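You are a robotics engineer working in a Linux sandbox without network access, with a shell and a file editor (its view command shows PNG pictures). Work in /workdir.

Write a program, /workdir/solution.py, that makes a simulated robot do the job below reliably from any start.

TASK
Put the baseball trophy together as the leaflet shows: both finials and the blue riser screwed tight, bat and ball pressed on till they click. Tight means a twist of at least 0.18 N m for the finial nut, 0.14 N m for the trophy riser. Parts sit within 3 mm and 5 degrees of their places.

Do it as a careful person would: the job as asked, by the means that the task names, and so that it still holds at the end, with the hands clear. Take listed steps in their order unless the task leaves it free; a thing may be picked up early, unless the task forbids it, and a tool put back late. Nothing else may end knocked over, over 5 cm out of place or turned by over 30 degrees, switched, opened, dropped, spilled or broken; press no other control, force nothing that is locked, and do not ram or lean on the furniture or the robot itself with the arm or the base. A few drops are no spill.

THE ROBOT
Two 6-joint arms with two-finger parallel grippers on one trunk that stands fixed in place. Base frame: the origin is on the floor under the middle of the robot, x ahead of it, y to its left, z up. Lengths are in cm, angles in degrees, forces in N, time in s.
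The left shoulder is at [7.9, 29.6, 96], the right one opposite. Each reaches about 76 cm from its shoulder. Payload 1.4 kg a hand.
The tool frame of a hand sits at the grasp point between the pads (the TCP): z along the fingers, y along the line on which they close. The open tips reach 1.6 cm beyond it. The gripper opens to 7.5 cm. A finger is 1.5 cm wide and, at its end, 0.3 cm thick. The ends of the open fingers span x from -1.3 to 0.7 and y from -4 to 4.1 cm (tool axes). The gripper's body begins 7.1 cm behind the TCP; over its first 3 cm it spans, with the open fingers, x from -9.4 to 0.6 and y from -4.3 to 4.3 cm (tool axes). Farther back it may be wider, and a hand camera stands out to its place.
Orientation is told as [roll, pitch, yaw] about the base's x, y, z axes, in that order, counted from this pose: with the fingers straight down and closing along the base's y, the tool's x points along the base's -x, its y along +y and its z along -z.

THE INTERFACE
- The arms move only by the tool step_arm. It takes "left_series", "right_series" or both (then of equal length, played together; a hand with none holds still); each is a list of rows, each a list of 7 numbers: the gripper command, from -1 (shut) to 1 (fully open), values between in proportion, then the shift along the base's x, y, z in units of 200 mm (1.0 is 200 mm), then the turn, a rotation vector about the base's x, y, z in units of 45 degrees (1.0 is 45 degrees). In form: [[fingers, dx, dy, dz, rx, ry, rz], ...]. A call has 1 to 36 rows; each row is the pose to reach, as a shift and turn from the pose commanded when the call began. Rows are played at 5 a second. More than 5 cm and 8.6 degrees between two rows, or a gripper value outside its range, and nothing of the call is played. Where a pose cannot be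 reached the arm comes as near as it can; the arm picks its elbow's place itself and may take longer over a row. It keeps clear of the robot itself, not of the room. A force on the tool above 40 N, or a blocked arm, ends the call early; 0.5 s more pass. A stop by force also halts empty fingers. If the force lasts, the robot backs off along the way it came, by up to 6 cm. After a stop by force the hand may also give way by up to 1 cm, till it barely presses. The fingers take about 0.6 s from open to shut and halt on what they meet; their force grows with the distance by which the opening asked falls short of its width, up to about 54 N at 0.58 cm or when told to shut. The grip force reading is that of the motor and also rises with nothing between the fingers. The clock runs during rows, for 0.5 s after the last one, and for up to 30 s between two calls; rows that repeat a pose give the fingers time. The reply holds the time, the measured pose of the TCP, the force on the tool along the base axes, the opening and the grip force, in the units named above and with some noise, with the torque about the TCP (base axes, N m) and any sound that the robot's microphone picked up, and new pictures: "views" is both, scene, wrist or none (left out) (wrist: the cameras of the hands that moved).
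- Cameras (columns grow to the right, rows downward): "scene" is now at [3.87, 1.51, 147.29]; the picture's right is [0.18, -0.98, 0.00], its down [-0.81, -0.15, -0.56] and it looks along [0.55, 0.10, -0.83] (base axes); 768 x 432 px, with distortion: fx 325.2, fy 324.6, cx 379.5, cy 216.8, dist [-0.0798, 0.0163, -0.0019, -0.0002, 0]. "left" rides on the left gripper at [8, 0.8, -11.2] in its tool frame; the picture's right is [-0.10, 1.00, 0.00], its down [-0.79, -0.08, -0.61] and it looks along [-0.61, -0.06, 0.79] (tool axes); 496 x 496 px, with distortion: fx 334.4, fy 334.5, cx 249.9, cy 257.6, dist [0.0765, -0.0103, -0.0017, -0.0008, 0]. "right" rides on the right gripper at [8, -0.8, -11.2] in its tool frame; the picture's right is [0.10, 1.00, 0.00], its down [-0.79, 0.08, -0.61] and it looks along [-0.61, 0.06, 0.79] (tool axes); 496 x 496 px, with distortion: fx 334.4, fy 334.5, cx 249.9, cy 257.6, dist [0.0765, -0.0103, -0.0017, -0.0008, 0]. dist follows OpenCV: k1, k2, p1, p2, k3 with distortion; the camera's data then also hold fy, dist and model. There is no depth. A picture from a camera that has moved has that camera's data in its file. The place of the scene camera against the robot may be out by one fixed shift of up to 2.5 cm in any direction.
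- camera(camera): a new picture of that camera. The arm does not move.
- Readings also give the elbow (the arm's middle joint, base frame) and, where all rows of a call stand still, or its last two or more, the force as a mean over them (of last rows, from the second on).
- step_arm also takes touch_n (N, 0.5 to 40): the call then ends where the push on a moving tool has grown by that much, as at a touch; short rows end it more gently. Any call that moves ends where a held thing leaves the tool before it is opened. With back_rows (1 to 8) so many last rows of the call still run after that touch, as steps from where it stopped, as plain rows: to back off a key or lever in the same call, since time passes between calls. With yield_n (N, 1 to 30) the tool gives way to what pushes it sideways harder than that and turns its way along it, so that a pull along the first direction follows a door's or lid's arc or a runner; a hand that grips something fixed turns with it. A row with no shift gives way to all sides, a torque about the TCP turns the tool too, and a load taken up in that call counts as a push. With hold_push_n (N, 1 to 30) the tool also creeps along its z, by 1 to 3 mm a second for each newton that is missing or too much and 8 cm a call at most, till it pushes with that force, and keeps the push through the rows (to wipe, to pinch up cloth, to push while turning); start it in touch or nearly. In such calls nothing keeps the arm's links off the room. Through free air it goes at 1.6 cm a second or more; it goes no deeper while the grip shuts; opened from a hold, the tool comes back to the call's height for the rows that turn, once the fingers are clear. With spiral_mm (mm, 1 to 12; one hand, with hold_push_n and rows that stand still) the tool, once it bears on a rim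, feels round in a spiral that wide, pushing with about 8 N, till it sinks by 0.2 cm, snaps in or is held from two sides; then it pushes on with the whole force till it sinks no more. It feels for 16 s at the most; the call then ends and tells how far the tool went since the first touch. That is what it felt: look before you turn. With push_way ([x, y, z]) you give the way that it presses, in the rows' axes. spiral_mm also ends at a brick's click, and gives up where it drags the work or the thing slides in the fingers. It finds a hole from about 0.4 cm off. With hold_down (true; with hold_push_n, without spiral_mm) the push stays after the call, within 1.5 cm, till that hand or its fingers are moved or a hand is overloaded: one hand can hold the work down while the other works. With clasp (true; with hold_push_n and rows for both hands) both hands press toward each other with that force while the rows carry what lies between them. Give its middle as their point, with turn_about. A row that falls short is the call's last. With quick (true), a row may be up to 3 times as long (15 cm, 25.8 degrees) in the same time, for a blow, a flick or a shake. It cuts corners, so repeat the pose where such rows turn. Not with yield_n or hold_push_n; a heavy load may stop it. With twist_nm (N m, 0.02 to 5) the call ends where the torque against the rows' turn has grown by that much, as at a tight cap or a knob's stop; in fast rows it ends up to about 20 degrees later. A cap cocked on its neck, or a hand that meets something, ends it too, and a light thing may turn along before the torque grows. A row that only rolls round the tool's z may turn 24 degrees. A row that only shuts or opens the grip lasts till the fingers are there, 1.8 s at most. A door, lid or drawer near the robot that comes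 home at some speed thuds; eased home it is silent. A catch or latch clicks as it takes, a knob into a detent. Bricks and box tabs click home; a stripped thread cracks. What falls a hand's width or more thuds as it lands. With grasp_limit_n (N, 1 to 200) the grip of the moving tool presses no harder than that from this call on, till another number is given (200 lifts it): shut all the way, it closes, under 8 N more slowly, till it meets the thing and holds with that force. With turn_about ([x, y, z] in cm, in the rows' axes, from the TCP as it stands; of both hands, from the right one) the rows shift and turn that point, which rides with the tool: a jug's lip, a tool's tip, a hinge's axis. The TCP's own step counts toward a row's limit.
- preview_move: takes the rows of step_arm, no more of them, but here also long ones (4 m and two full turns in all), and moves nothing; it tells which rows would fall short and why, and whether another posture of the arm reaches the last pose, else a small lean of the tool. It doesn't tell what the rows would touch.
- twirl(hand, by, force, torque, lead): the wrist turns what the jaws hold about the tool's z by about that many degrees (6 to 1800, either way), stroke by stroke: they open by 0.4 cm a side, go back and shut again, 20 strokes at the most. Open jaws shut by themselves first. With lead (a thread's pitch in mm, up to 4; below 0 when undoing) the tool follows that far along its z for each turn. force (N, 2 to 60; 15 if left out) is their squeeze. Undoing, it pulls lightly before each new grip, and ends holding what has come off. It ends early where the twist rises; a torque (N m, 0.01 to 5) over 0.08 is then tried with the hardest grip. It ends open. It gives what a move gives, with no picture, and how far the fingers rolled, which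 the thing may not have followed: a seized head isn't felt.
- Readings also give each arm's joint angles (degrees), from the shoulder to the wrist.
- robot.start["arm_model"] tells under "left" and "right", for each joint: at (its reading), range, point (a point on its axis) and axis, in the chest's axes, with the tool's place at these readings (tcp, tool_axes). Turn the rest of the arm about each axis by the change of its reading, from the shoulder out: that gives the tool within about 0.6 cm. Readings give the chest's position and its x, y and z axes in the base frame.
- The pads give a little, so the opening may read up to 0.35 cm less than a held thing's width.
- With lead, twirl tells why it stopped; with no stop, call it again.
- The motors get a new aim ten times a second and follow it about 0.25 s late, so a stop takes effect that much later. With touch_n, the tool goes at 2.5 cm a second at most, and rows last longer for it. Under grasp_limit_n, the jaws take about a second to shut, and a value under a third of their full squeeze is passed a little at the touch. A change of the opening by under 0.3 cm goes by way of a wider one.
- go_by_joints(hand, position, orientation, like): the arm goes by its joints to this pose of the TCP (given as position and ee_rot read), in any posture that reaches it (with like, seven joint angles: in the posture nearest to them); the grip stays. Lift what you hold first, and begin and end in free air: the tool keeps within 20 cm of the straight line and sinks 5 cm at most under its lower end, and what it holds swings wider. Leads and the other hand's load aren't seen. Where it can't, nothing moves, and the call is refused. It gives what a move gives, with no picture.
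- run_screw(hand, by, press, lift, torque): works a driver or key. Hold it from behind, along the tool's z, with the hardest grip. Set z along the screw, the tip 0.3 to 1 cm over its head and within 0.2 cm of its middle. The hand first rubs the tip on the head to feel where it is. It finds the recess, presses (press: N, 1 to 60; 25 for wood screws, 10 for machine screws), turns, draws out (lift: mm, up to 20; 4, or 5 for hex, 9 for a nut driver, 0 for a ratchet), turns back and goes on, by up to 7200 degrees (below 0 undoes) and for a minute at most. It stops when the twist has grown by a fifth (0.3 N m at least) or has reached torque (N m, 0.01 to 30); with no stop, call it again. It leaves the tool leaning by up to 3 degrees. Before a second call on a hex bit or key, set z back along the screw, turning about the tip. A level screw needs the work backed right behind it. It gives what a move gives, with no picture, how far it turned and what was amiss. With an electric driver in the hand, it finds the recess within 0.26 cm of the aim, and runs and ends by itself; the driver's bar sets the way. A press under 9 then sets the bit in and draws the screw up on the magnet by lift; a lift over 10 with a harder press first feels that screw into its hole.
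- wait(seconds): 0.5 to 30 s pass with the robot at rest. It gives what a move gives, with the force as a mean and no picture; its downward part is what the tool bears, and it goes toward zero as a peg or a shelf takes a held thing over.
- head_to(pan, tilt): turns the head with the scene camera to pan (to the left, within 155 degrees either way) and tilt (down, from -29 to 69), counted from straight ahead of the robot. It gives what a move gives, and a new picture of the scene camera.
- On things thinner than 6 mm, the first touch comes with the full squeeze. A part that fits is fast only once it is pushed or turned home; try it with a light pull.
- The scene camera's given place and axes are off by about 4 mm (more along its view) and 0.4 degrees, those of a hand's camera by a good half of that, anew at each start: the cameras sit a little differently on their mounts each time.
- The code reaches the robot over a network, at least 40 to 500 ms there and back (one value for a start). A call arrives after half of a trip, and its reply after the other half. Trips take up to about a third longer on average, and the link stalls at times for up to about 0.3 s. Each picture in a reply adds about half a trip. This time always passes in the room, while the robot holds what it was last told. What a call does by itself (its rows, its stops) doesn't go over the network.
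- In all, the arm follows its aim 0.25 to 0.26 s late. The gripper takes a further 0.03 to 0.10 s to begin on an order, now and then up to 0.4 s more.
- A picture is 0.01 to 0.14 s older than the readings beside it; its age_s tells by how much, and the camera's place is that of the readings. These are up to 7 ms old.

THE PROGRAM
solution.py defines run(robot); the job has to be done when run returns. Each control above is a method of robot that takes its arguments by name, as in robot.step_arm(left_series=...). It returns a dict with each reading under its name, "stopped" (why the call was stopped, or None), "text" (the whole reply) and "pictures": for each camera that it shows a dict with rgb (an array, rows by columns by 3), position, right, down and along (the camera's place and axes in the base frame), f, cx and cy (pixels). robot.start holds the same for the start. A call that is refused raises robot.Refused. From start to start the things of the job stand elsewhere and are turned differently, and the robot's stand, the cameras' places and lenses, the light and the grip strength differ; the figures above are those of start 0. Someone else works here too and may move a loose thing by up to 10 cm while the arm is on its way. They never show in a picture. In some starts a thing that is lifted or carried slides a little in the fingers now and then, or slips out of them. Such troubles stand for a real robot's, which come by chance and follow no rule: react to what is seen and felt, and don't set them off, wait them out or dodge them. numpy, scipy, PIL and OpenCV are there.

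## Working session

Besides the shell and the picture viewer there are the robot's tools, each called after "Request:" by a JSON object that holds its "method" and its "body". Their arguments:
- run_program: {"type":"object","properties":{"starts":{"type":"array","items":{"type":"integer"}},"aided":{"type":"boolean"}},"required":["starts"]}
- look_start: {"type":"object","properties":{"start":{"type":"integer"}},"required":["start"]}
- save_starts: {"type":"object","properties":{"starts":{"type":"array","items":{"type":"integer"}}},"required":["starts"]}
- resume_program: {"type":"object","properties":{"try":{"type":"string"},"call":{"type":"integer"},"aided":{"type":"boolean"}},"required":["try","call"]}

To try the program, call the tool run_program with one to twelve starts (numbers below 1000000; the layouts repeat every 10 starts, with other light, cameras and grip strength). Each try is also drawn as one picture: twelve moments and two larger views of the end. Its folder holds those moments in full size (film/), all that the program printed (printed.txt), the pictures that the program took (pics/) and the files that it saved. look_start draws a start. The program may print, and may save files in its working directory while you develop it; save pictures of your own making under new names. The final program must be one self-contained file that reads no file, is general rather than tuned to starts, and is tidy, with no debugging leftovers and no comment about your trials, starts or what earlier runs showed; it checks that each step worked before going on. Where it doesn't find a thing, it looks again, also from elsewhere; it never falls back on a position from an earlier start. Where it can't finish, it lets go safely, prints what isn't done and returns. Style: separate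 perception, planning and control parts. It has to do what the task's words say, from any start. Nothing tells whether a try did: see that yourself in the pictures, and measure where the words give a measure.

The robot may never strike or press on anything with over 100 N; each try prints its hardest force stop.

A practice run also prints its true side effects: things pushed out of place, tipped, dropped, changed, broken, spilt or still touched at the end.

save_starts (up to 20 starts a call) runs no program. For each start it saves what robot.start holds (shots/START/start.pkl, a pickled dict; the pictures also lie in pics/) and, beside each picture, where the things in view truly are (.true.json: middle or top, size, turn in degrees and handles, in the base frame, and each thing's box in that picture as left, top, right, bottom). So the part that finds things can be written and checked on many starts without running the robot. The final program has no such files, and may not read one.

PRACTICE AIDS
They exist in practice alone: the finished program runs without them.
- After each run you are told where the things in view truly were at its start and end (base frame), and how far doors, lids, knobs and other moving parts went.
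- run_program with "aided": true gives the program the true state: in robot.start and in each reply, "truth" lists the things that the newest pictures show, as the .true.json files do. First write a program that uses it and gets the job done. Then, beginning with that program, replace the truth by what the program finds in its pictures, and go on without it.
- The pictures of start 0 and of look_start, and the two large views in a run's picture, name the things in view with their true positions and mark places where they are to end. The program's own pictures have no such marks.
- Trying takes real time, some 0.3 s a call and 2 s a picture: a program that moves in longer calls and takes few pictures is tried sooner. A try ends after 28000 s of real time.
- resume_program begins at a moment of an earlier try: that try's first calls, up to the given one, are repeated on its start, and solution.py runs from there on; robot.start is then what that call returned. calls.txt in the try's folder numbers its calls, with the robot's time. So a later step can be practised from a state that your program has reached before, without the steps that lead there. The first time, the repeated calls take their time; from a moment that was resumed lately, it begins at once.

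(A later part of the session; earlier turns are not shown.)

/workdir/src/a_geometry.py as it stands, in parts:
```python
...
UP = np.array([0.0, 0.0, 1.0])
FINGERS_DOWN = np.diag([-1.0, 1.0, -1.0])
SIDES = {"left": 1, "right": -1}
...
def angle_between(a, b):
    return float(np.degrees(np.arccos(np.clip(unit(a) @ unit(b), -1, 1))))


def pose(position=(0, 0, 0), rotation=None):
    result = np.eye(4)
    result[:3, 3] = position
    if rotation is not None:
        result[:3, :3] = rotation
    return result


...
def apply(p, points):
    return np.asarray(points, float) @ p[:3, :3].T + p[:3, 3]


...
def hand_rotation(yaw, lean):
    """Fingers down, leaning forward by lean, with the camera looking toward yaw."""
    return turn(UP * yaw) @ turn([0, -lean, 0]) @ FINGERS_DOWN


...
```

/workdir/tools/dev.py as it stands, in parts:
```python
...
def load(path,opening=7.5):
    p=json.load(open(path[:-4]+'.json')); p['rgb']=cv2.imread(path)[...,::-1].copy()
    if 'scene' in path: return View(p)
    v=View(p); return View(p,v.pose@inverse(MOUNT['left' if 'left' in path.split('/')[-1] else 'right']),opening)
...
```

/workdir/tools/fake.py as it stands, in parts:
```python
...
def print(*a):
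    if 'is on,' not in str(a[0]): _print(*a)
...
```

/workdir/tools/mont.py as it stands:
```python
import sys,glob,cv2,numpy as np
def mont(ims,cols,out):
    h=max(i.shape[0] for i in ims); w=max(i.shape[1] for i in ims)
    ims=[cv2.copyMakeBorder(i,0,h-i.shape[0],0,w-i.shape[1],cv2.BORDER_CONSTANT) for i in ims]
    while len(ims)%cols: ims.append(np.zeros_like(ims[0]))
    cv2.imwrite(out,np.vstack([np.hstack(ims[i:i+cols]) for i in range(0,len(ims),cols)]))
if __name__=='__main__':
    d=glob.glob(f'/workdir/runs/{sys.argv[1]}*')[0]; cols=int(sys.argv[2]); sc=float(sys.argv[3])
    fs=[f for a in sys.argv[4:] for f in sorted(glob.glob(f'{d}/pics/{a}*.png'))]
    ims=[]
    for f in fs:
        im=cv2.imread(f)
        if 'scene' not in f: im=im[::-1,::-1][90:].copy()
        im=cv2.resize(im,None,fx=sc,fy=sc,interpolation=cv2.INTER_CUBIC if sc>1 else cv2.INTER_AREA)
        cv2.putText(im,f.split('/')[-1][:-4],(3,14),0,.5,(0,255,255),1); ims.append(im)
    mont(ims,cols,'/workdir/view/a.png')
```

```bash
cd /workdir && cat tools/t22.py | head -40; cat > tools/t26.py <<'EOF'
exec(open('/workdir/tools/dev.py').read())
TR=np.array([4.8,33.3,92.2])
def trunk_room(tool):
    p=apply(tool,[[-4.4,0,-16.6],[-4.4,0,-7]]); p[:,1]=abs(p[:,1])
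    return (np.linalg.norm(np.maximum(p-TR,0),axis=1)-[23.5,22.5]).min()
print('park',trunk_room(pose([22,52,99],hand_rotation(50,10))))
for L in range(10):
    st=pickle.load(open(f'/workdir/shots/{L}/start.pkl','rb'))
    print(L,[round(trunk_room(pose(st[s+'_position'],Rotation.from_euler('xyz',st[s+'_ee_rot'],degrees=True).as_matrix()@FINGERS_DOWN)),1) for s in SIDES], [st[s+'_position'] for s in SIDES])
used=pickle.load(open('/tmp/used.pkl','rb'))
r=np.array([trunk_room(u[3]) for u in used])
print(np.percentile(r,[0,.1,.5,1,2,5,10]))
for k in np.argsort(r)[:90:3]: print(used[k][:3],used[k][3][:3,3].round(1),round(angle_between(used[k][3][:3,2],-UP)),r[k].round(1))
EOF
timeout 100 python3 tools/t26.py
```

```text
exec(open('/workdir/tools/dev.py').read())
import re,collections
D=[x for f in sorted(glob.glob('/workdir/runs/029_start*/probe.pkl')) for x in pickle.load(open(f,'rb'))]
ok,bad,why=[],[],collections.Counter()
for side,poses,text in D:
    K=KINEMATICS[side]; m=re.search(r'fall short: row ([\d, ]+) \(row \d+: ([^;]*);',text)
    if m is None:
        why[text[:50]]+=1
        if 'fall short' not in text and 'REFUSED' not in text: ok+=[(side,p) for p in poses]
        continue
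    first=int(m[1].split(',')[0]); why[m[2],first==1]+=1
    if first>1:
        ok+=[(side,p) for p in poses[:first-1]]; bad.append((side,poses[first-1],m[2]))
if __name__=='__main__':
    print(why,len(ok),len(bad))
    Q=np.array([KINEMATICS[s].joints(p) for s,p in ok]); B=np.array([KINEMATICS[s].joints(p) for s,p,w in bad]); W=np.array(['body' in w for s,p,w in bad])
    im=np.full((1000,1500,3),255,np.uint8)
    def plot(k,i,j,lo,hi):
        ox,oy=(k%3)*500,(k//3)*500
        def px(A): return ((A[:,[i,j]]-lo)/(np.array(hi)-lo)*[460,-460]+[ox+30,oy+470]).astype(int)
        for p in px(Q)[::3]: cv2.circle(im,tuple(map(int,p)),1,(180,220,180),-1)
        for p,w in zip(px(B),W): cv2.circle(im,tuple(map(int,p)),2,(0,0,255) if w else (255,0,0),-1)
        cv2.putText(im,f'x q{i} {lo[0]}..{hi[0]}  y q{j} {lo[1]}..{hi[1]}',(ox+30,oy+492),0,.55,(0,0,0),1); cv2.rectangle(im,(ox+30,oy+10),(ox+490,oy+470),(0,0,0),1)
    plot(0,1,2,[-80,60],[60,180]); plot(1,3,2,[-90,60],[90,180]); plot(2,0,1,[-90,-80],[90,60]); plot(3,1,3,[-80,-90],[60,90]); plot(4,0,2,[-90,60],[90,180]); plot(5,4,5,[0,-120],[180,120])
    cv2.imwrite('/workdir/view/a.png',im)
park 9.47704075158185
0 [np.float64(11.3), np.float64(11.0)] [[32.25, 23.35, 96.55], [28.35, -43.58, 100.52]]
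1 [np.float64(9.7), np.float64(10.0)] [[29.11, 41.81, 96.87], [29.18, -16.06, 100.33]]
2 [np.float64(12.7), np.float64(9.8)] [[31.79, 23.76, 101.18], [29.9, -39.36, 96.52]]
3 [np.float64(9.3), np.float64(7.8)] [[28.24, 43.4, 96.64], [23.98, -48.69, 96.31]]
4 [np.float64(9.7), np.float64(6.7)] [[26.34, 46.24, 98.93], [25.52, -9.81, 100.23]]
5 [np.float64(6.1), np.float64(13.7)] [[26.59, 6.85, 96.74], [34.82, -30.11, 96.61]]
6 [np.float64(10.8), np.float64(9.4)] [[31.69, 23.81, 96.51], [29.29, -40.7, 96.24]]
7 [np.float64(8.7), np.float64(9.9)] [[26.7, 45.82, 96.14], [30.73, -12.42, 96.55]]
8 [np.float64(8.0), np.float64(9.9)] [[24.23, 48.49, 96.37], [27.8, -43.94, 98.62]]
9 [np.float64(10.3), np.float64(8.9)] [[25.56, 47.03, 101.25], [27.11, -45.29, 96.3]]
[-6.3  -4.21 -0.97  0.9   2.05  5.34  7.62]
('025_start55', 8, 'right') [26.5 -8.  87.5] 43 -6.3
('024_start45', 41, 'right') [ 25.9 -19.2  86.9] 42 -6.0
('028_start65', 8, 'right') [27.3 -7.9 87.2] 42 -5.6
('025_start55', 58, 'right') [ 26.4 -19.   87. ] 42 -5.5
('025_start53', 77, 'right') [ 28.9 -21.7  87.3] 43 -4.1
('028_start61', 40, 'right') [ 30.3 -27.9  89. ] 48 -3.9
('028_start61', 41, 'right') [ 30.5 -27.9  89.1] 48 -3.8
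('025_start51', 42, 'right') [ 30.6 -28.1  89.1] 49 -3.7
('024_start41', 4, 'right') [ 29.6 -17.8  86.9] 43 -3.4
('028_start64', 187, 'right') [ 32.1 -46.7  77.3] 50 -3.0
('028_start64', 188, 'right') [ 32.8 -47.2  78. ] 53 -2.8
('024_start44', 315, 'right') [30.5  1.2 80.5] 35 -2.0
('024_start41', 8, 'right') [28.6 -9.4 89.9] 38 -1.9
('025_start51', 9, 'right') [29.2 -9.3 89.5] 38 -1.6
('025_start51', 157, 'left') [ 32.  -22.4  87.6] 44 -1.6
('025_start56', 455, 'right') [31.1 23.8 88.5] 45 -1.5
('025_start54', 175, 'right') [ 32.1 -45.1  79.6] 44 -1.5
('024_start44', 322, 'right') [31.6  0.7 79.1] 35 -1.3
('024_start44', 318, 'right') [32.1  0.7 78.3] 35 -0.9
('025_start54', 177, 'right') [ 33.8 -46.3  77.7] 47 -0.5
('028_start65', 60, 'right') [ 27.9 -23.8  93.3] 41 -0.5
('028_start65', 154, 'left') [ 30.  -16.6  88.6] 35 -0.5
('025_start57', 283, 'right') [33.8 16.9 87.7] 44 -0.1
('024_start43', 16, 'right') [34.5  1.8 87.7] 44 0.3
('025_start59', 542, 'right') [34.  20.2 87.1] 42 0.5
('025_start53', 17, 'right') [34.7  1.5 87.4] 43 0.5
('025_start54', 357, 'right') [ 31.  -18.   89.7] 3 0.5
('025_start54', 366, 'right') [ 31.2 -18.2  89.5] 3 0.6
('025_start54', 365, 'right') [ 31.2 -18.1  89.5] 3 0.6
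('025_start54', 348, 'right') [ 31.1 -18.3  89.8] 3 0.6
```

```bash
cd /workdir && grep -v "^ *[0-9]* *[0-9.]*    " runs/028_start65/trace.txt | cut -c1-230 | head -50; echo; head -60 runs/028_start61/trace.txt | cut -c1-200 | tail -5; grep -n "TROUBLE\|TAKE\|locate" runs/028_start61/trace.txt | cut -c1-200 | head -30
```

```text
   3   11.3   stock table 73.14 base [36.97 -6.07] 43 e[ 0.23 -1.53] [0.8, 0.8, 0.81, 0.81, 0.9, 0.96, 0.96] sla[60. 20.]e[-0.18 -1.35] col[50.  4.]e[ 0.15 -1.5 ] bal[ 46. -27.]e[ 0.47 -1.58] bat[44.  6.]e[ 0.04 -1.66] fin[ 45. -1
   3   11.3 CALIBRATE right
  11   39.6   stock table 73.84 base [37.75 -7.66] 44 e[-0.55  0.06] [0.87, 0.86, 0.96, 0.96] sla[61. 20.]e[-0.75 -0.4 ] col[50.  3.]e[-0.42 -0.52] bal[ 47. -28.]e[-0.51 -0.47] bat[45.  5.]e[-0.57 -0.67] fin[ 45. -18.]e[-0.39 -0.7
  11   39.6 station ('right', array([ 37.5 , -22.5 ,  73.84]))
  11   39.6 TAKE right finial [ 45.19 -17.55] lean 16 ease 5.3 spread 5.4
  18   58.7   taken width 2.49 grip [ 0.14 -0.    2.2 ] axis [-0.27  0.01 -0.96]
  20   61.2 PUT DOWN
  26   73.7   put [ 46.   -40.    73.84]
  28   80.0   stock table 73.84 base [37.75 -7.66] 44 e[-0.55  0.06] [0.86, 0.86, 0.96, 0.96] sla[61. 20.]e[-0.75 -0.4 ] col[50.  3.]e[-0.42 -0.51] bal[ 46. -28.]e[-0.22 -0.79] bat[45.  5.]e[-0.84 -0.44] fin[ 46. -39.]e[-0.31 -0.5
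  28   80.0 TAKE right finial [ 30.69 -21.91] lean 16 ease 5.3 spread 5.4
  34   98.1   taken width 2.49 grip [ 0.13 -0.    2.13] axis [-0.27  0.01 -0.96]
  36  100.5 PUT DOWN
  42  112.8   put [ 40.   -46.    73.84]
  44  118.5   stock table 73.84 base [37.75 -7.66] 44 e[-0.55  0.06] [0.87, 0.87, 0.96, 0.96] sla[61. 20.]e[-0.75 -0.4 ] col[50.  3.]e[-0.41 -0.52] bal[ 46. -28.]e[-0.23 -0.8 ] bat[45.  5.]e[-0.82 -0.41] fin[ 46. -39.]e[-0.31 -0.5
  44  118.5 SLIDE base by [ -0.25 -14.84   0.  ]
  44  118.5 TAKE right base [37.75 -7.66] lean 16 ease 3.5 spread 2.6
  51  137.7   taken width 0.52 grip [1.13 0.   4.92] axis [-0.28 -0.01 -0.96]
  56  148.5   slid to [ 37.64 -22.38  73.73]
  56  148.5 CALIBRATE right
  62  158.9 TROUBLE the right arm was held up on its way
  64  165.1   stock table 73.73 base [ 37.62 -20.91] 29 e[-0.32 -0.59] [0.6, 0.81, 0.83, 0.96, 0.96] sla[61. 19.]e[-0.72 -0.39] col[50.  3.]e[-0.41 -0.5 ] bal[ 47. -28.]e[-0.45 -0.46] bat[45.  5.]e[-0.59 -0.67] fin[ 46. -39.]e[-0.
  64  165.1 TAKE right bat [45.09  5.47] lean 24 ease 4.4 spread 4.4
  71  183.9   taken width 1.21 grip [1.94 0.   5.7 ] axis [-0.4  -0.01 -0.91]
  73  186.5 MOUNT bat
  75  193.4   miss [0.44 0.99 3.66] 2.5 true [0.61 1.26 3.49] tilt 0
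  77  197.7   miss [ 0.07 -0.02  2.27] 2.1 true [0.19 0.12 2.19] tilt 2
  79  201.4   miss [-0.23  0.13  1.46] 0.7 true [-0.12  0.19  1.39] tilt 1
  81  205.1   miss [ 0.26 -0.08  1.38] 0.2 true [ 0.4  -0.11  1.29] tilt 1
  83  208.8   miss [0.02 0.12 1.33] 0.2 true [0.19 0.12 1.29] tilt 1
  83  208.8   lined up
  85  212.1   miss [-0.05 -0.    0.17] 0.7 true [0.14 0.04 0.09] tilt 1
  86  214.1   pressed True F [-1.6, 0.3, 11.7]
  86  214.1   entered [2.6s]
  92  226.1   stock table 73.68 base [ 37.92 -21.85] 30 e[-0.62  0.35] [0.78, 0.79, 0.78, 0.79, 0.79, 0.78, 0.96, 0.96] sla[61. 19.]e[-0.82 -0.24] col[50.  3.]e[-0.41 -0.32] bal[ 46. -29.]e[-0.22 -0.28] fin[ 46. -39.]e[-0.31 -0.24
  92  226.1 TAKE right column [34.88  4.33] lean 16 ease 5.3 spread 6.2
  98  244.3   taken width 3.08 grip [ 1.23 -0.    6.13] axis [-0.27 -0.   -0.96]
 100  246.7 MOUNT column
 102  252.3   miss [ 0.19  0.22 13.27] 0.7 true [ 0.27  0.31 13.1 ] tilt 1
 104  256.7   miss [-0.25 -0.02 12.43] 0.6 true [-0.29 -0.06 12.3 ] tilt 0
 106  260.1   miss [ 0.    0.1  11.21] 0.1 true [ 0.03  0.1  11.1 ] tilt 1
 106  260.1   lined up
 108  263.4   miss [0.09 0.01 9.81] 0.4 true [ 0.2 -0.   9.7] tilt 1
 108  263.4   entered [2.5s]
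 108  263.4   miss [0.09 0.01 9.81] 0.4 true [ 0.2 -0.   9.7] tilt 1
 110  268.9   miss [0.03 0.06 3.08] 0.4 true [0.12 0.05 3.  ] tilt 1
 112  273.3   miss [-0.04  0.02  0.09] 0.2 true [-0.02  0.01  0.  ] tilt 1
 118  289.4   stock table 73.72 base [ 37.84 -22.03] 30 e[-0.54  0.53] [0.82, 0.83, 0.96, 0.96] sla[61. 19.]e[-0.8  -0.25] col[50.  3.]e[-0.41 -0.36] bal[ 47. -29.]e[-0.5  -0.22] fin[ 46. -39.]e[-0.28 -0.27] fin[ 40. -45.]e[-0.18 
 118  289.4 TAKE right column [50.41  2.56] lean 24 ease 5.1 spread 6.2
 125  308.6   taken width 3.11 grip [ 1.92 -0.    5.86] axis [-0.4  -0.   -0.92]
 127  311.1 MOUNT column

  66  164.4    gap -0.03 [0.86, 0.86] true 0.0 tilt 0
  68  171.0   stock table 74.36 base [ 39.32 -27.34] 24 e[2.08 0.74] [0.79, 0.78, 0.8, 0.78, 0.8, 0.78, 0.89, 0.9] sla[58. 13.]e[2.3 0.9] bal[ 59. -34.]e[2.14 0.96] fin[ 54. -23.]e[2.21 0.9 ] col[45. 
  68  171.0 TAKE right column [44.07 -0.58] lean 16 ease 5.3 spread 6.2
  70  179.8    locate column [44.71 -0.18 74.62] e[1.49 0.58] [0.89]
  73  184.7    locate column [44.51  0.09 74.64] e[1.69 0.31] [0.91]
8:  11   38.1 TAKE right finial [ 47.07 -17.48] lean 16 ease 5.1 spread 5.4
9:  13   47.2    locate finial [ 47.04 -16.94  73.91] e[2.36 0.84] [0.81]
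10:  15   50.5    locate finial [ 47.02 -16.84  73.94] e[2.38 0.74] [0.8]
19:  27   75.2 TAKE right base [ 36.74 -13.25] lean 16 ease 3.6 spread 2.6
27:  41  109.7 TROUBLE the trophy is not where it was
29:  43  117.2 TAKE right bat [30.08  3.56] lean 16 ease 5.3 spread 4.4
30:  45  126.9    locate bat [30.74  4.03 74.58] e[1.66 0.47] [0.84]
31:  48  131.6    locate bat [30.53  4.23 74.6 ] e[1.87 0.27] [0.85]
58:  68  171.0 TAKE right column [44.07 -0.58] lean 16 ease 5.3 spread 6.2
59:  70  179.8    locate column [44.71 -0.18 74.62] e[1.49 0.58] [0.89]
60:  73  184.7    locate column [44.51  0.09 74.64] e[1.69 0.31] [0.91]
92:  97  232.7 TAKE right column [45.03 17.94] lean 32 ease 3.6 spread 6.2
93: 100  243.7    locate column [46.21 19.21 75.61] e[ 0.99 -0.31] [0.83]
94: 100  243.7 TROUBLE the right hand cannot reach there
96: 103  254.4 TAKE right column [45.03 17.94] lean 32 ease 2.6 spread 6.2
97: 106  265.2    locate column [46.23 19.24 75.63] e[ 0.97 -0.34] [0.85]
98: 106  265.2 TROUBLE the right hand cannot reach there
100: 109  275.6 TAKE right column [45.03 17.94] lean 32 ease 1.6 spread 6.2
101: 112  287.0    locate column [46.08 19.13 75.57] e[ 1.12 -0.23] [0.84]
102: 112  287.0 TROUBLE the right hand cannot reach there
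```

```bash
cd /workdir && head -32 runs/028_start61/trace.txt | cut -c1-260; sed -n 330,570p src/c_survey.py
```

```text
   3    9.5   stock table 73.50 base [ 37.96 -12.17] 45 e[1.24 0.27] [0.56, 0.7, 0.41, 0.42, 0.68, 0.73, 0.8, 0.9, 0.9] sla[59. 14.]e[1.11 0.09] bal[ 60. -33.]e[0.94 0.36] fin[ 55. -23.]e[0.99 0.28] col[46. 19.]e[1.12 0.15] col[45.  0.]e[1.22 0.24] fin[ 48. -1
   3    9.5 CALIBRATE right
   5   17.7    sight [0.45, 0.64, 0.41, 0.4, 0.23] base e[3.53 1.67] table 73.35 off [ 0.09  0.97  0.56  6.73  1.89 -1.05]
   7   22.6    sight [0.72, 0.74, 0.56, 0.36, 0.4] base e[2.87 1.71] table 73.78 off [-0.41  0.66  0.44  5.87  2.21 -2.95]
   9   29.7    sight [0.9] base e[2.46 1.35] table 73.98 off [ 0.05  0.07  1.16  4.98  1.86 -1.54]
  11   38.1   stock table 73.98 base [ 36.74 -13.25] 45 e[2.46 1.35] [0.82, 0.82, 0.89, 0.9] sla[58. 13.]e[2.42 1.28] bal[ 59. -34.]e[2.54 1.33] fin[ 53. -24.]e[2.32 1.34] col[45. 18.]e[2.33 1.33] col[44. -1.]e[2.25 1.34] fin[ 47. -17.]e[2.33 1.38] ris[39.  7.
  11   38.1 station ('right', array([ 39.  , -28.5 ,  73.98]))
  11   38.1 TAKE right finial [ 47.07 -17.48] lean 16 ease 5.1 spread 5.4
  13   47.2    locate finial [ 47.04 -16.94  73.91] e[2.36 0.84] [0.81]
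  15   50.5    locate finial [ 47.02 -16.84  73.94] e[2.38 0.74] [0.8]
  16   53.0    settled [ 0.18 -0.19  0.05  0.08 -0.02  0.02]
  17   55.5   taken width 2.46 grip [0.07 0.   1.84] axis [-0.27 -0.   -0.96]
  19   57.9    grip [ 0.04 -0.32  1.8 ] axis [-0.29 -0.01 -0.96] moved [-0.03 -0.32 -0.04] 0.9 [0.86]
  19   57.9 PUT DOWN
  21   61.9    grip [ 0.13 -0.36  1.78] axis [-0.3  -0.01 -0.95] moved [ 0.09 -0.04 -0.02] 0.7 [0.87]
  25   68.9   put [ 48.   -38.    73.98]
  27   75.2   stock table 73.98 base [ 36.74 -13.25] 45 e[2.46 1.35] [0.82, 0.81, 0.9, 0.9] sla[58. 13.]e[2.42 1.28] bal[ 59. -34.]e[2.23 1.41] fin[ 53. -24.]e[2.31 1.36] col[45. 18.]e[2.33 1.32] fin[ 49. -38.]e[2.19 1.34] col[44. -1.]e[2.26 1.35] ris[39.  7.]
  27   75.2 SLIDE base by [  2.26 -15.25   0.  ]
  27   75.2 TAKE right base [ 36.74 -13.25] lean 16 ease 3.6 spread 2.6
  29   83.8    sight [0.55, 0.83] base e[2.46 1.11] table 74.19 off [-0.01 -0.1   0.89  5.11  1.8  -1.62]
  32   88.7    sight [0.84] base e[2.42 1.03] table 74.29 off [-0.07 -0.11  0.7   5.21  1.82 -1.63]
  33   91.2    settled [-0.04 -0.14  0.08 -0.05 -0.08 -0.28]
  34   92.9   taken width 0.56 grip [ 1.1  -0.    4.86] axis [-0.28  0.02 -0.96]
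  39  103.6   slid to [ 39.03 -28.19  74.29]
  39  103.6 CALIBRATE right
  41  109.7    sight FAILED [0.18, 0.32, 0.21, 0.2, 0.38, 0.38, 0.22, 0.29, 0.22, 0.4, 0.36, 0.26]
  41  109.7 TROUBLE the trophy is not where it was
  43  117.2   stock table 74.28 base [ 39.1  -27.62] 24 e[2.3  1.02] [0.5, 0.7, 0.41, 0.43, 0.8, 0.8, 0.8, 0.9, 0.9] sla[58. 13.]e[2.35 0.99] bal[ 59. -34.]e[2.49 1.03] fin[ 54. -24.]e[2.27 1.04] col[45. 18.]e[2.26 1.02] fin[ 49. -38.]e[2.14 1.05] col[44. -1.]
  43  117.2 TAKE right bat [30.08  3.56] lean 16 ease 5.3 spread 4.4
  45  126.9    locate bat [30.74  4.03 74.58] e[1.66 0.47] [0.84]
  48  131.6    locate bat [30.53  4.23 74.6 ] e[1.87 0.27] [0.85]
  49  134.0    settled [ 0.09 -0.08 -0.13 -0.27 -0.11 -0.02]
        return best if best[0] > 0.55 else (0.0, None)

    def _trophy_guesses(self, survey):
        if self.base is not None:
            believed = self.calibration.base()
            yield believed
            pixels = outline_shifts(survey.view, self.trophy(), self.trophy(), 50)
            for shift in survey.view.level_shifts(believed[:3, 3] + UP * 5, pixels):
                yield shifted(believed, shift)
            yield from (believed @ flat_pose((0, 0, 0), yaw) for yaw in (30, -30, 60, -60, 90))
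        self.base = self.base or Body("base", pose())
        for _, guess in survey.blocks("base"):
            yield guess.pose

    def _find_trophy(self, survey):
        view, first = survey.view, self.ground is None
        _, found = self._best_on_table(view, self._trophy_guesses(survey), self.trophy)
        if found is None:
            if first:
                self.base = None
                raise Trouble("the trophy's base is not in sight")
            return
        believed = self.calibration.base()
        turned_by = wrapped(heading(found[:, 0]) - heading(believed[:, 0]), 180)
        if first or np.linalg.norm((found - believed)[:2, 3]) > 1.2 or abs(turned_by) > 5:
            self.calibration.loosen_base(3, 10, flat_pose(found[:3, 3], heading(believed[:, 0]) + turned_by))
            camera = Unknown([view], [2, 2, 2, 1, 1, 1])
            fit([view], self.trophy(), [camera], (3, 2, 2))
            self.calibration.learn(view, camera)
            self.calibration.replace(view)

    def _find_slab(self, survey):
        slab, trophy = Body("slab", pose()), self.trophy()

        def guesses():
            yield from (flat_pose([*body.position[:2], survey.table], heading(body.pose[:, 0]))
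                        for body in self.loose if body.kind == "slab")
            yield from (guess.pose for _, guess in survey.blocks("slab", trophy))

        def slab_at(where):
            slab.pose = where
            return [slab]

        support, found = self._best_on_table(survey.view, guesses(), slab_at, trophy)
        return [] if found is None or self._is_phantom(*slab_at(found)) and support < 0.85 else [slab]

    def _is_phantom(self, body):
        """Whether a hand has twice looked for such a part there in vain."""
        return sum(other.kind == body.kind and other.upright() == body.upright()
                   and np.linalg.norm(body.position - other.position) < 2 for other in self.phantoms) > 1

    def _remembered(self, body):
        return any(other.kind == body.kind and other.upright() == body.upright()
                   and np.linalg.norm(body.position - other.position) < 2.5 for other in self.loose)

    def _worth(self, view, readings, known):
        """The best of several readings of one thing as one kind of part: (worth, part). A hand's view is close enough
        to check them by their edges."""
        readings = sorted(readings, key=lambda reading: (not reading[1].upright(), -reading[0]))[:4]
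        rated = [(0.0, None)]
        for suit, part in readings:
            if view.mount is not None:
                suit = self._fit_part(view, part, known, 20) - 0.2 if suit > 0.35 else 0.0
            if not self._is_phantom(part):
                rated.append((suit - (0.38 if part.upright() else 0.45) + 0.12 * self._remembered(part), part))
            if part.upright() and rated[-1][0] > 0:
                break
        return max(rated, key=lambda entry: entry[0])

    def _find_small_parts(self, survey, known, kinds, lying):
        """Shares the kinds out among the coloured things that the known bodies don't explain."""
        if not kinds:
            return []
        view, choices = survey.view, []
        ground = Ground(survey, known) if view.mount is None else self.ground
        for thing in survey.small_parts(known, set(kinds) if lying else ()):
            thing = [(suit, part) for suit, part in thing if on_grid(ground.within_tall, part.middle()) < 3.2]
            best = {kind: self._worth(view, [reading for reading in thing if reading[1].kind == kind], known)
                    for kind in set(kinds)}
            choices.append([best[kind] for kind in kinds])
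        worths = np.reshape([[worth for worth, _ in row] for row in choices], (-1, len(kinds)))
        parts = [choices[i][k][1] for i, k in zip(*linear_sum_assignment(worths, maximize=True)) if worths[i, k] > 0]
        if view.mount is not None:
            self.seen_close += parts
        return parts

    def take_in(self, view, wanted):
        """Finds the trophy and the wanted kinds of loose parts. Parts that the view can't show stay where they were."""
        survey, from_head = Survey(view, self.table()), view.mount is None
        if from_head:
            self._find_trophy(survey)
            survey.table = self.table()
        trophy = self.trophy()
        parts = self._find_slab(survey) if "slab" in wanted else []

        def missing(kinds=LYING):
            found = [part.kind for part in parts]
            return [kind for kind in kinds for _ in range(wanted.count(kind) - found.count(kind))]

        def keep(part):
            if missing([part.kind]) and all(np.linalg.norm(other.middle() - part.middle()) > 2.5 for other in parts):
                parts.append(part)

        for part in self.loose if from_head else ():
            if part in self.seen_close and survey.bears_out(part, trophy + parts):
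                keep(part)
        parts += self._find_small_parts(survey, trophy + parts, missing(), lying=not from_head)
        hidden = (survey.covered(trophy + parts, 2) | (view.hand > 0)).astype(np.uint8)
        for part in self.loose:
            pixels = view.project(part.corners())
            if not from_head or np.mean(~view.shows(pixels) | (sample(hidden, pixels[None])[0] > 0)) > 0.15:
                keep(part)
        if from_head:
            parts += self._find_small_parts(survey, trophy + parts, missing(), lying=True)
            self.ground, self.eye = Ground(survey, trophy + parts), view.pose[:3, 3]
        self.loose = parts

    # ---- a hand's camera, close up

    def measure_grip(self, view, part, grip):
        """The pose of a held part in the tool's frame, as the hand's camera sees it."""
        tool, best = view.tool(), (0.0, grip)
        across, along = tool[:3, 1], (tool @ grip)[:3, 2]
        axes = np.array([np.cross(across, along), across, along]).T
        for slid, tipped in ((0, 0), (0.7, 0), (0, 12), (0, -12), (-0.7, 0), (1.4, 0), (0, 25), (0, -25)):
            about = tool[:3, 3] + tool[:3, 2]
            part.pose = pose(about - along * slid, turn(across * tipped)) @ pose(-about) @ tool @ grip
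            unknown = Unknown([part], [0.35, 0.15, 0.35, 2, 5, 4 if part.kind == "slab" else 0.01], axes, about)
            support = fit([view], [part], [unknown])[view, part][0]
            if support > best[0]:
                best = (support, inverse(tool) @ part.pose)
            if support > 0.55:
                break
        if best[0] < 0.35:
            raise Trouble(f"the {part.kind} is not in the hand as it should be")
        return best[1]

    def _with_play(self, on_slab):
        """The slab and the columns have play on the rods. What the work is done on is the measure for the rest."""
        base, *mounted = self.trophy()
        columns = [Unknown([body], [0.08, 0.08, 0.02, 0.01, 0.01, 0.01]) for body in mounted if body.kind == "column"]
        kinds = ("base", "bat", "finial") if on_slab else ("slab",)
        others = [body for body in (base, *mounted) if body.kind in kinds]
        return columns + ([Unknown(others, [0.08, 0.08, 0.02, 0.01, 0.01, 0.6])] if others else [])

    def sight(self, view, part=None, grip=None, calibrated=True):
        """Fits a hand's camera to the trophy and learns from it. Returns the tool's pose in the base's own frame."""
        trophy, believed = self.trophy(), view.pose.copy()
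        carried = [] if part is None else [part]
        middle = self.base.position + UP * 5
        on_slab = any(body.kind in ("riser", "ball") for body in trophy + carried)

        def put(camera_pose):
            view.pose = camera_pose
            if part is not None:
                part.pose = view.tool() @ grip

        def guesses():
            """Where the camera may be, how far from that, and how many pixels off."""
            near, wide = ([0.6, 0.6, 0.35, 0.5, 0.5, 1.5], (7, 4, 2.5, 2)), ([2, 2, 2, 5, 5, 5], (12, 7, 4, 2.5, 2))
            if calibrated:
                yield believed, *near
                put(believed)
            pixel = view.project(middle)
            shifts = outline_shifts(view, trophy, trophy + carried, 40 if calibrated else 80, 4)
            moved = [shifted(believed, -shift) for shift in view.level_shifts(middle, shifts)]
            leant = [pose(believed[:3, 3], turn_between(*view.rays([pixel + shift, pixel])) @ believed[:3, :3])
                     for shift in (0, *shifts)]
            swung = [flat_pose(middle, yaw) @ pose(-middle) @ believed for yaw in (4, -4)]
            if calibrated:
                yield from ((guess, [0.8, 0.8, 0.35, 0.6, 0.6, 4], wide[1]) for guess in swung + moved)
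            yield from ((guess, *wide) for guess in leant)

        best = (0.0, None, None)
        for guess, spread, reaches in guesses():
            put(guess)
            camera = Unknown([view, *carried], spread, origin=view.tool()[:3, 3])
            unknowns = [camera, *self._with_play(on_slab)]
            support = mean_support(fit([view], trophy, unknowns, reaches, carried + self.loose))
            support -= 0.03 * calibrated * np.linalg.norm(difference(view.pose, believed)[3:5])
            if support > best[0] + 0.02:
                best = (support, view.pose.copy(), camera)
            if support > 0.75:
                break
        self.trophy()
        if best[0] < 0.45:
            put(believed)
            raise Trouble("the trophy is not where it was")
        put(best[1])
        seen = inverse(self.base.pose) @ view.tool()
        self.calibration.loosen_arm(view.source[0])
        self.calibration.loosen_base(0.03, 0.1)
        self.calibration.learn(view, best[2])
        return seen

    def _fit_part(self, view, part, others, reach):
        """Moves a part along the table, up to so many pixels, till its edges are borne out. Returns how well."""
        believed = part.pose.copy()
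        turns = part.kind == "slab" or not part.upright()
        if part.kind == "slab":
            shifts, enough = [0, *table_shifts(view, part, others, reach + 15, 5)], 0.88
        else:
            pixels = outline_shifts(view, [part], [part, *others], reach, 4)
            shifts, enough = [*view.level_shifts(part.middle(), pixels), 0], 0.68
        best = (0.0, believed)
        for shift in shifts:
            part.pose = shifted(believed, shift)
            unknown = Unknown([part], [1, 1, 0.35, 0.01, 0.01, 8 if turns else 0.01], origin=part.middle())
            support, count = fit([view], [part], [unknown], screens=others)[view, part]
            support *= min(1, count / 25)
            if support > best[0] + 0.01:
                best = (support, part.pose.copy())
            if support > enough:
                break
        part.pose = best[1]
        return best[0]

    def locate(self, view, part):
        """Moves a loose part to where a hand's camera sees it. If it isn't near, the rest of the view is searched."""
        others, believed = [body for body in [*self.trophy(), *self.loose] if body is not part], part.pose.copy()
        if self._fit_part(view, part, others, 45) < (0.65 if part.kind == "slab" else 0.5):
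            part.pose = believed
            self.phantoms.append(part)
            self.loose = [other for other in self.loose if other is not part]
            if part.kind in LYING:
                self.loose += self._find_small_parts(Survey(view, self.table()), others, [part.kind], lying=True)
            raise Trouble(f"the {part.kind} is not where it was seen")

    def gap_under(self, view, part, seat):
        """How high a mounted part stands over a seat, by a view that sight has placed. None if it isn't there."""
        trophy = self.trophy(self.base.pose)
        believed = part.pose.copy()
        others, best = [body for body in trophy if body is not part], (0.0, None)
        for gap in (0.0, 0.6):
            part.pose = pose(apply(self.base.pose, seat) + UP * gap, believed[:3, :3])
            unknown = Unknown([part], [0.12, 0.12, 0.6, 1, 1, 0.01])
            support = fit([view], [part], [unknown], (7, 4, 2.5, 2), others)[view, part][0]
            if support > best[0]:
                best = (support, float(part.position[2] - self.base.position[2] - seat[2]))
        part.pose = believed
        return best[1] if best[0] > 0.35 else None
```

```bash
cd /workdir && sed -n 225,329p src/c_survey.py; cat tools/ov.py; grep -n "sight" runs/028_start61/trace.txt | cut -c1-170 | sed -n '1,40p'
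```

```text
    def _camera(self, source, state):
        name, joints, given = source
        if name == "scene":
            return nudged(given, state[self.SEATS[name]])
        return KINEMATICS[name].forward(joints + state[self.OFFSETS[name]]) @ nudged(given, state[self.SEATS[name]])

    def place(self, view, name, joints=None):
        """Puts a new view's camera where it is believed to be."""
        view.source = (name, joints, view.pose if view.mount is None else view.mount)
        self.replace(view)

    def replace(self, view):
        name, _, given = view.source
        view.pose = self._camera(view.source, self.state)
        if view.mount is not None:
            view.mount = nudged(given, self.state[self.SEATS[name]])

    def learn(self, view, camera):
        """Takes in a view whose camera, an Unknown, has been fitted to the base. An odd fit means that it has moved."""
        def miss(state):
            believed = self.base() @ inverse(self.base(state)) @ self._camera(view.source, state)
            return difference(camera.frame, believed @ inverse(view.pose) @ camera.frame)

        now = miss(self.state)
        slope = np.array([now - miss(self.state + step) for step in np.eye(len(self.state)) * 0.01]).T * 100
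        noise = 6 * camera.covariance + np.diag([0.1] * 3 + [0.2] * 3) ** 2
        spread = slope @ self.covariance @ slope.T + noise
        if now @ np.linalg.solve(spread, now) > 25:
            self.loosen_base(1.0, 4.0)
            spread = slope @ self.covariance @ slope.T + noise
        gain = self.covariance @ slope.T @ np.linalg.inv(spread)
        self.state = self.state + gain @ now
        self.covariance = self.covariance - gain @ spread @ gain.T


def mean_support(support):
    return sum(share * count for share, count in support.values()) / max(1, sum(count for _, count in support.values()))


class Trouble(Exception):
    """A step did not work out; the job takes stock and tries again."""


class World:
    """What is believed of the table: the trophy as far as it is built, the loose parts and all else."""

    def __init__(self, calibration):
        self.calibration = calibration
        self.base = None
        self.mounted = []
        self.loose = []
        self.seen_close = []
        self.phantoms = []
        self.ground = None
        self.eye = None

    def table(self):
        return self.calibration.table()

    def trophy(self, where=None):
        """The base with what is mounted on it, at its believed place or at another."""
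        self.base.pose = self.calibration.base() if where is None else where
        for body, seat in self.mounted:
            body.pose = self.base.pose @ seat
        return [self.base, *[body for body, _ in self.mounted]]

    def note_gap(self, seat, gap):
        """Notes how high the part that was mounted last stands over its seat."""
        body, where = self.mounted[-1]
        self.mounted[-1] = (body, pose(seat + UP * gap, where[:3, :3]))

    def room(self, points, without=(), most=4.0):
        """How far each point is from anything that stands on the table."""
        flat = points.reshape(-1, 3)
        room = np.full(len(flat), most)
        if self.ground is None:
            return room.reshape(points.shape[:-1])
        for apart, height in ((self.ground.low, Ground.LOW), (self.ground.tall, Ground.TALL)):
            room = np.minimum(room, np.hypot(on_grid(apart, flat), np.maximum(flat[:, 2] - self.table() - height, 0)))
        for body in [*self.trophy(), *self.loose]:
            if body not in without:
                corners = body.corners()
                near = ((flat > corners.min(0) - most) & (flat < corners.max(0) + most)).all(1)
                if near.any():
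                    room[near] = np.minimum(room[near], body.clearance(flat[near]))
        return room.reshape(points.shape[:-1])

    # ---- the head's camera, or any other that overlooks the table

    def _best_on_table(self, view, guesses, bodies_at, screens=()):
        """Fits bodies that stand together on the table from several guesses, till one holds: (support, pose)."""
        best = (0.0, None)
        for guess in guesses:
            for turned in (0, 12, -12):
                bodies = bodies_at(guess @ pose(rotation=turn(UP * turned)))
                for reaches in ((6, 4, 2.5), (4, 2.5, 2)):
                    unknown = Unknown(bodies, [1.5, 1.5, 0.01, 0.01, 0.01, 8])
                    support = mean_support(fit([view], bodies, [unknown], reaches, screens))
                if support > best[0]:
                    best = (support, bodies[0].pose.copy())
                if support > 0.8:
                    break
            if best[0] > 0.72:
                break
"""ov.py RUN cols scale start:pic ... -> overlays of the logged fits"""
exec(open('/workdir/tools/dev.py').read())
_C={}
def logof(run,start):
    d=glob.glob(f'/workdir/runs/{run}_start{start}')[0]
    if d not in _C: _C[d]=pickle.load(open(d+'/log.pkl','rb'))
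    return d,_C[d]
def view_of(d,e):
    order=[c[0] for c in _C[d]['calls'] if c[1]=='head_to' or c[2].get('views','none')!='none']
    f=sorted(f for f in glob.glob(d+'/pics/*.png') if '/000_' not in f)[order.index(e['pic'])]
    assert e['side'] in f
    p=json.load(open(f[:-4]+'.json')); p['rgb']=cv2.imread(f)[...,::-1].copy()
    v=View(p)
    if e['mount'] is not None:
        v=View(p,v.pose@inverse(e['mount']),e['opening'])
    v.pose=e['pose'].copy(); v.source=(e['side'],None,None)
    return v
if __name__=='__main__' and 'ov.py' in sys.argv[0]:
    run,cols,sc=sys.argv[1],int(sys.argv[2]),float(sys.argv[3]); ims=[]
    for a in sys.argv[4:]:
        raw=a.endswith('r'); s,n=a.rstrip('r').split(':'); d,L=logof(run,s)
        E=[e for e in L['log'] if e['pic']==int(n)]; e=E[-1]
        if e['what']=='gap_under': e=E[-2]
        v=view_of(d,e)
        B=[Body(k,p) for k,p in e['trophy']+e['part']+(e['loose'] if e['what']=='take_in' else [])]
        im=overlay(v,[] if raw else B,sc)
        if e['mount'] is not None: im=im[int(60*sc):]
        cv2.putText(im,a,(3,14),0,.5,(0,255,255),1); ims.append(im)
    mont(ims,cols,'/workdir/view/a.png')
3:   5   17.7    sight [0.45, 0.64, 0.41, 0.4, 0.23] base e[3.53 1.67] table 73.35 off [ 0.09  0.97  0.56  6.73  1.89 -1.05]
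4:   7   22.6    sight [0.72, 0.74, 0.56, 0.36, 0.4] base e[2.87 1.71] table 73.78 off [-0.41  0.66  0.44  5.87  2.21 -2.95]
5:   9   29.7    sight [0.9] base e[2.46 1.35] table 73.98 off [ 0.05  0.07  1.16  4.98  1.86 -1.54]
20:  29   83.8    sight [0.55, 0.83] base e[2.46 1.11] table 74.19 off [-0.01 -0.1   0.89  5.11  1.8  -1.62]
21:  32   88.7    sight [0.84] base e[2.42 1.03] table 74.29 off [-0.07 -0.11  0.7   5.21  1.82 -1.63]
26:  41  109.7    sight FAILED [0.18, 0.32, 0.21, 0.2, 0.38, 0.38, 0.22, 0.29, 0.22, 0.4, 0.36, 0.26]
37:  54  144.6    sight [0.79] base e[2.33 0.9 ] table 74.28 off [ 0.06 -0.09  0.71  5.23  1.84 -1.68]
40:  56  147.9    sight [0.77] base e[2.21 0.79] table 74.30 off [-0.04 -0.16  0.63  5.2   1.77 -1.71]
43:  58  151.4    sight [0.75, 0.75, 0.45, 0.75, 0.57, 0.69, 0.48, 0.75, 0.75, 0.45, 0.66, 0.39] base e[2.17 0.76] table 74.29 off [-0.08 -0.2   0.63  5.14  1.75 -1.73]
46:  60  155.8    sight [0.77] base e[2.15 0.74] table 74.29 off [-0.1  -0.23  0.62  5.12  1.74 -1.72]
51:  62  159.1    sight [0.81] base e[2.14 0.76] table 74.29 off [-0.08 -0.25  0.61  5.07  1.65 -1.72]
55:  66  164.4    sight [0.81] base e[2.08 0.74] table 74.36 off [-0.11 -0.28  0.67  5.15  1.66 -1.71]
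66:  79  198.1    sight [0.8] base e[1.97 0.99] table 74.37 off [-0.06 -0.26  0.63  5.21  1.59 -1.58]
69:  81  201.5    sight [0.78] base e[2.   0.93] table 74.38 off [-0.09 -0.3   0.58  5.19  1.64 -1.62]
72:  83  205.0    sight [0.79] base e[1.98 0.91] table 74.40 off [-0.1  -0.36  0.53  5.23  1.68 -1.63]
75:  85  208.6    sight [0.8] base e[1.97 0.9 ] table 74.41 off [-0.11 -0.4   0.5   5.24  1.69 -1.63]
79:  87  211.8    sight [0.81] base e[1.96 0.92] table 74.42 off [-0.1  -0.42  0.49  5.25  1.7  -1.6 ]
84:  89  216.2    sight [0.74, 0.74, 0.74, 0.74, 0.17, 0.3, 0.74, 0.74, 0.74, 0.19, 0.35, 0.42] base e[1.97 0.96] table 74.46 off [-0.07 -0.43  0.4   5.31  1.7  -1.6 ]
87:  91  220.7    sight [0.79] base e[1.94 0.98] table 74.47 off [-0.05 -0.41  0.37  5.22  1.83 -1.64]
89:  95  226.1    sight [0.76] base e[1.93 0.97] table 74.47 off [-0.07 -0.32  0.44  5.22  1.89 -1.59]
```

```bash
cd /workdir && timeout 100 python3 tools/ov.py 028 2 1.6 61:5 61:7 61:9 61:41; sed -n 185,225p src/c_survey.py
```

```text
        covered = np.maximum.accumulate(opened(top, 4 / CELL), axis=0) & ~top
        large = opened(covered, 2 / CELL) & (cv2.dilate(opened(covered, 9 / CELL).astype(np.uint8), disc(4 / CELL)) > 0)
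        things = opened(covered & foreign, 0.5 / CELL) | large
        self.low, self.tall = (ndimage.distance_transform_edt(~mask) * CELL for mask in (things, large))
        self.within_tall = ndimage.distance_transform_edt(large) * CELL


class Calibration:
    """A Kalman filter for what the readings don't tell: the joints' offsets, the cameras' seats, the table's height
    and the place of the trophy's base, which every camera measures itself against."""

    OFFSETS = {"left": slice(0, 6), "right": slice(6, 12)}
    SEATS = {"left": slice(12, 18), "right": slice(18, 24), "scene": slice(24, 30)}
    TABLE, BASE = 30, slice(31, 34)

    def __init__(self, table):
        self.state = np.zeros(34)
        self.state[self.TABLE] = table
        arm, seat = [0.8, 0.8, 0.8, 2.5, 2.5, 2.5], [0.15] * 3 + [0.2] * 3
        self.covariance = np.diag(np.r_[arm, arm, seat, seat, [1.3] * 3, [0.4] * 3, 4.0, 5, 5, 20] ** 2)

    def offsets(self, side):
        return self.state[self.OFFSETS[side]]

    def table(self):
        return float(self.state[self.TABLE])

    def base(self, state=None):
        state = self.state if state is None else state
        x, y, yaw = state[self.BASE]
        return flat_pose([x, y, state[self.TABLE]], yaw)

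    def loosen_base(self, shift, yaw, where=None):
        if where is not None:
            self.state[self.BASE] = *where[:2, 3], heading(where[:, 0])
        self.covariance[self.BASE, self.BASE] += np.diag([shift, shift, yaw]) ** 2

    def loosen_arm(self, side):
        """The offsets drift a little with posture and load."""
        self.covariance[self.OFFSETS[side], self.OFFSETS[side]] += np.diag([0.04, 0.08, 0.08, 0.12, 0.12, 0.12]) ** 2
```

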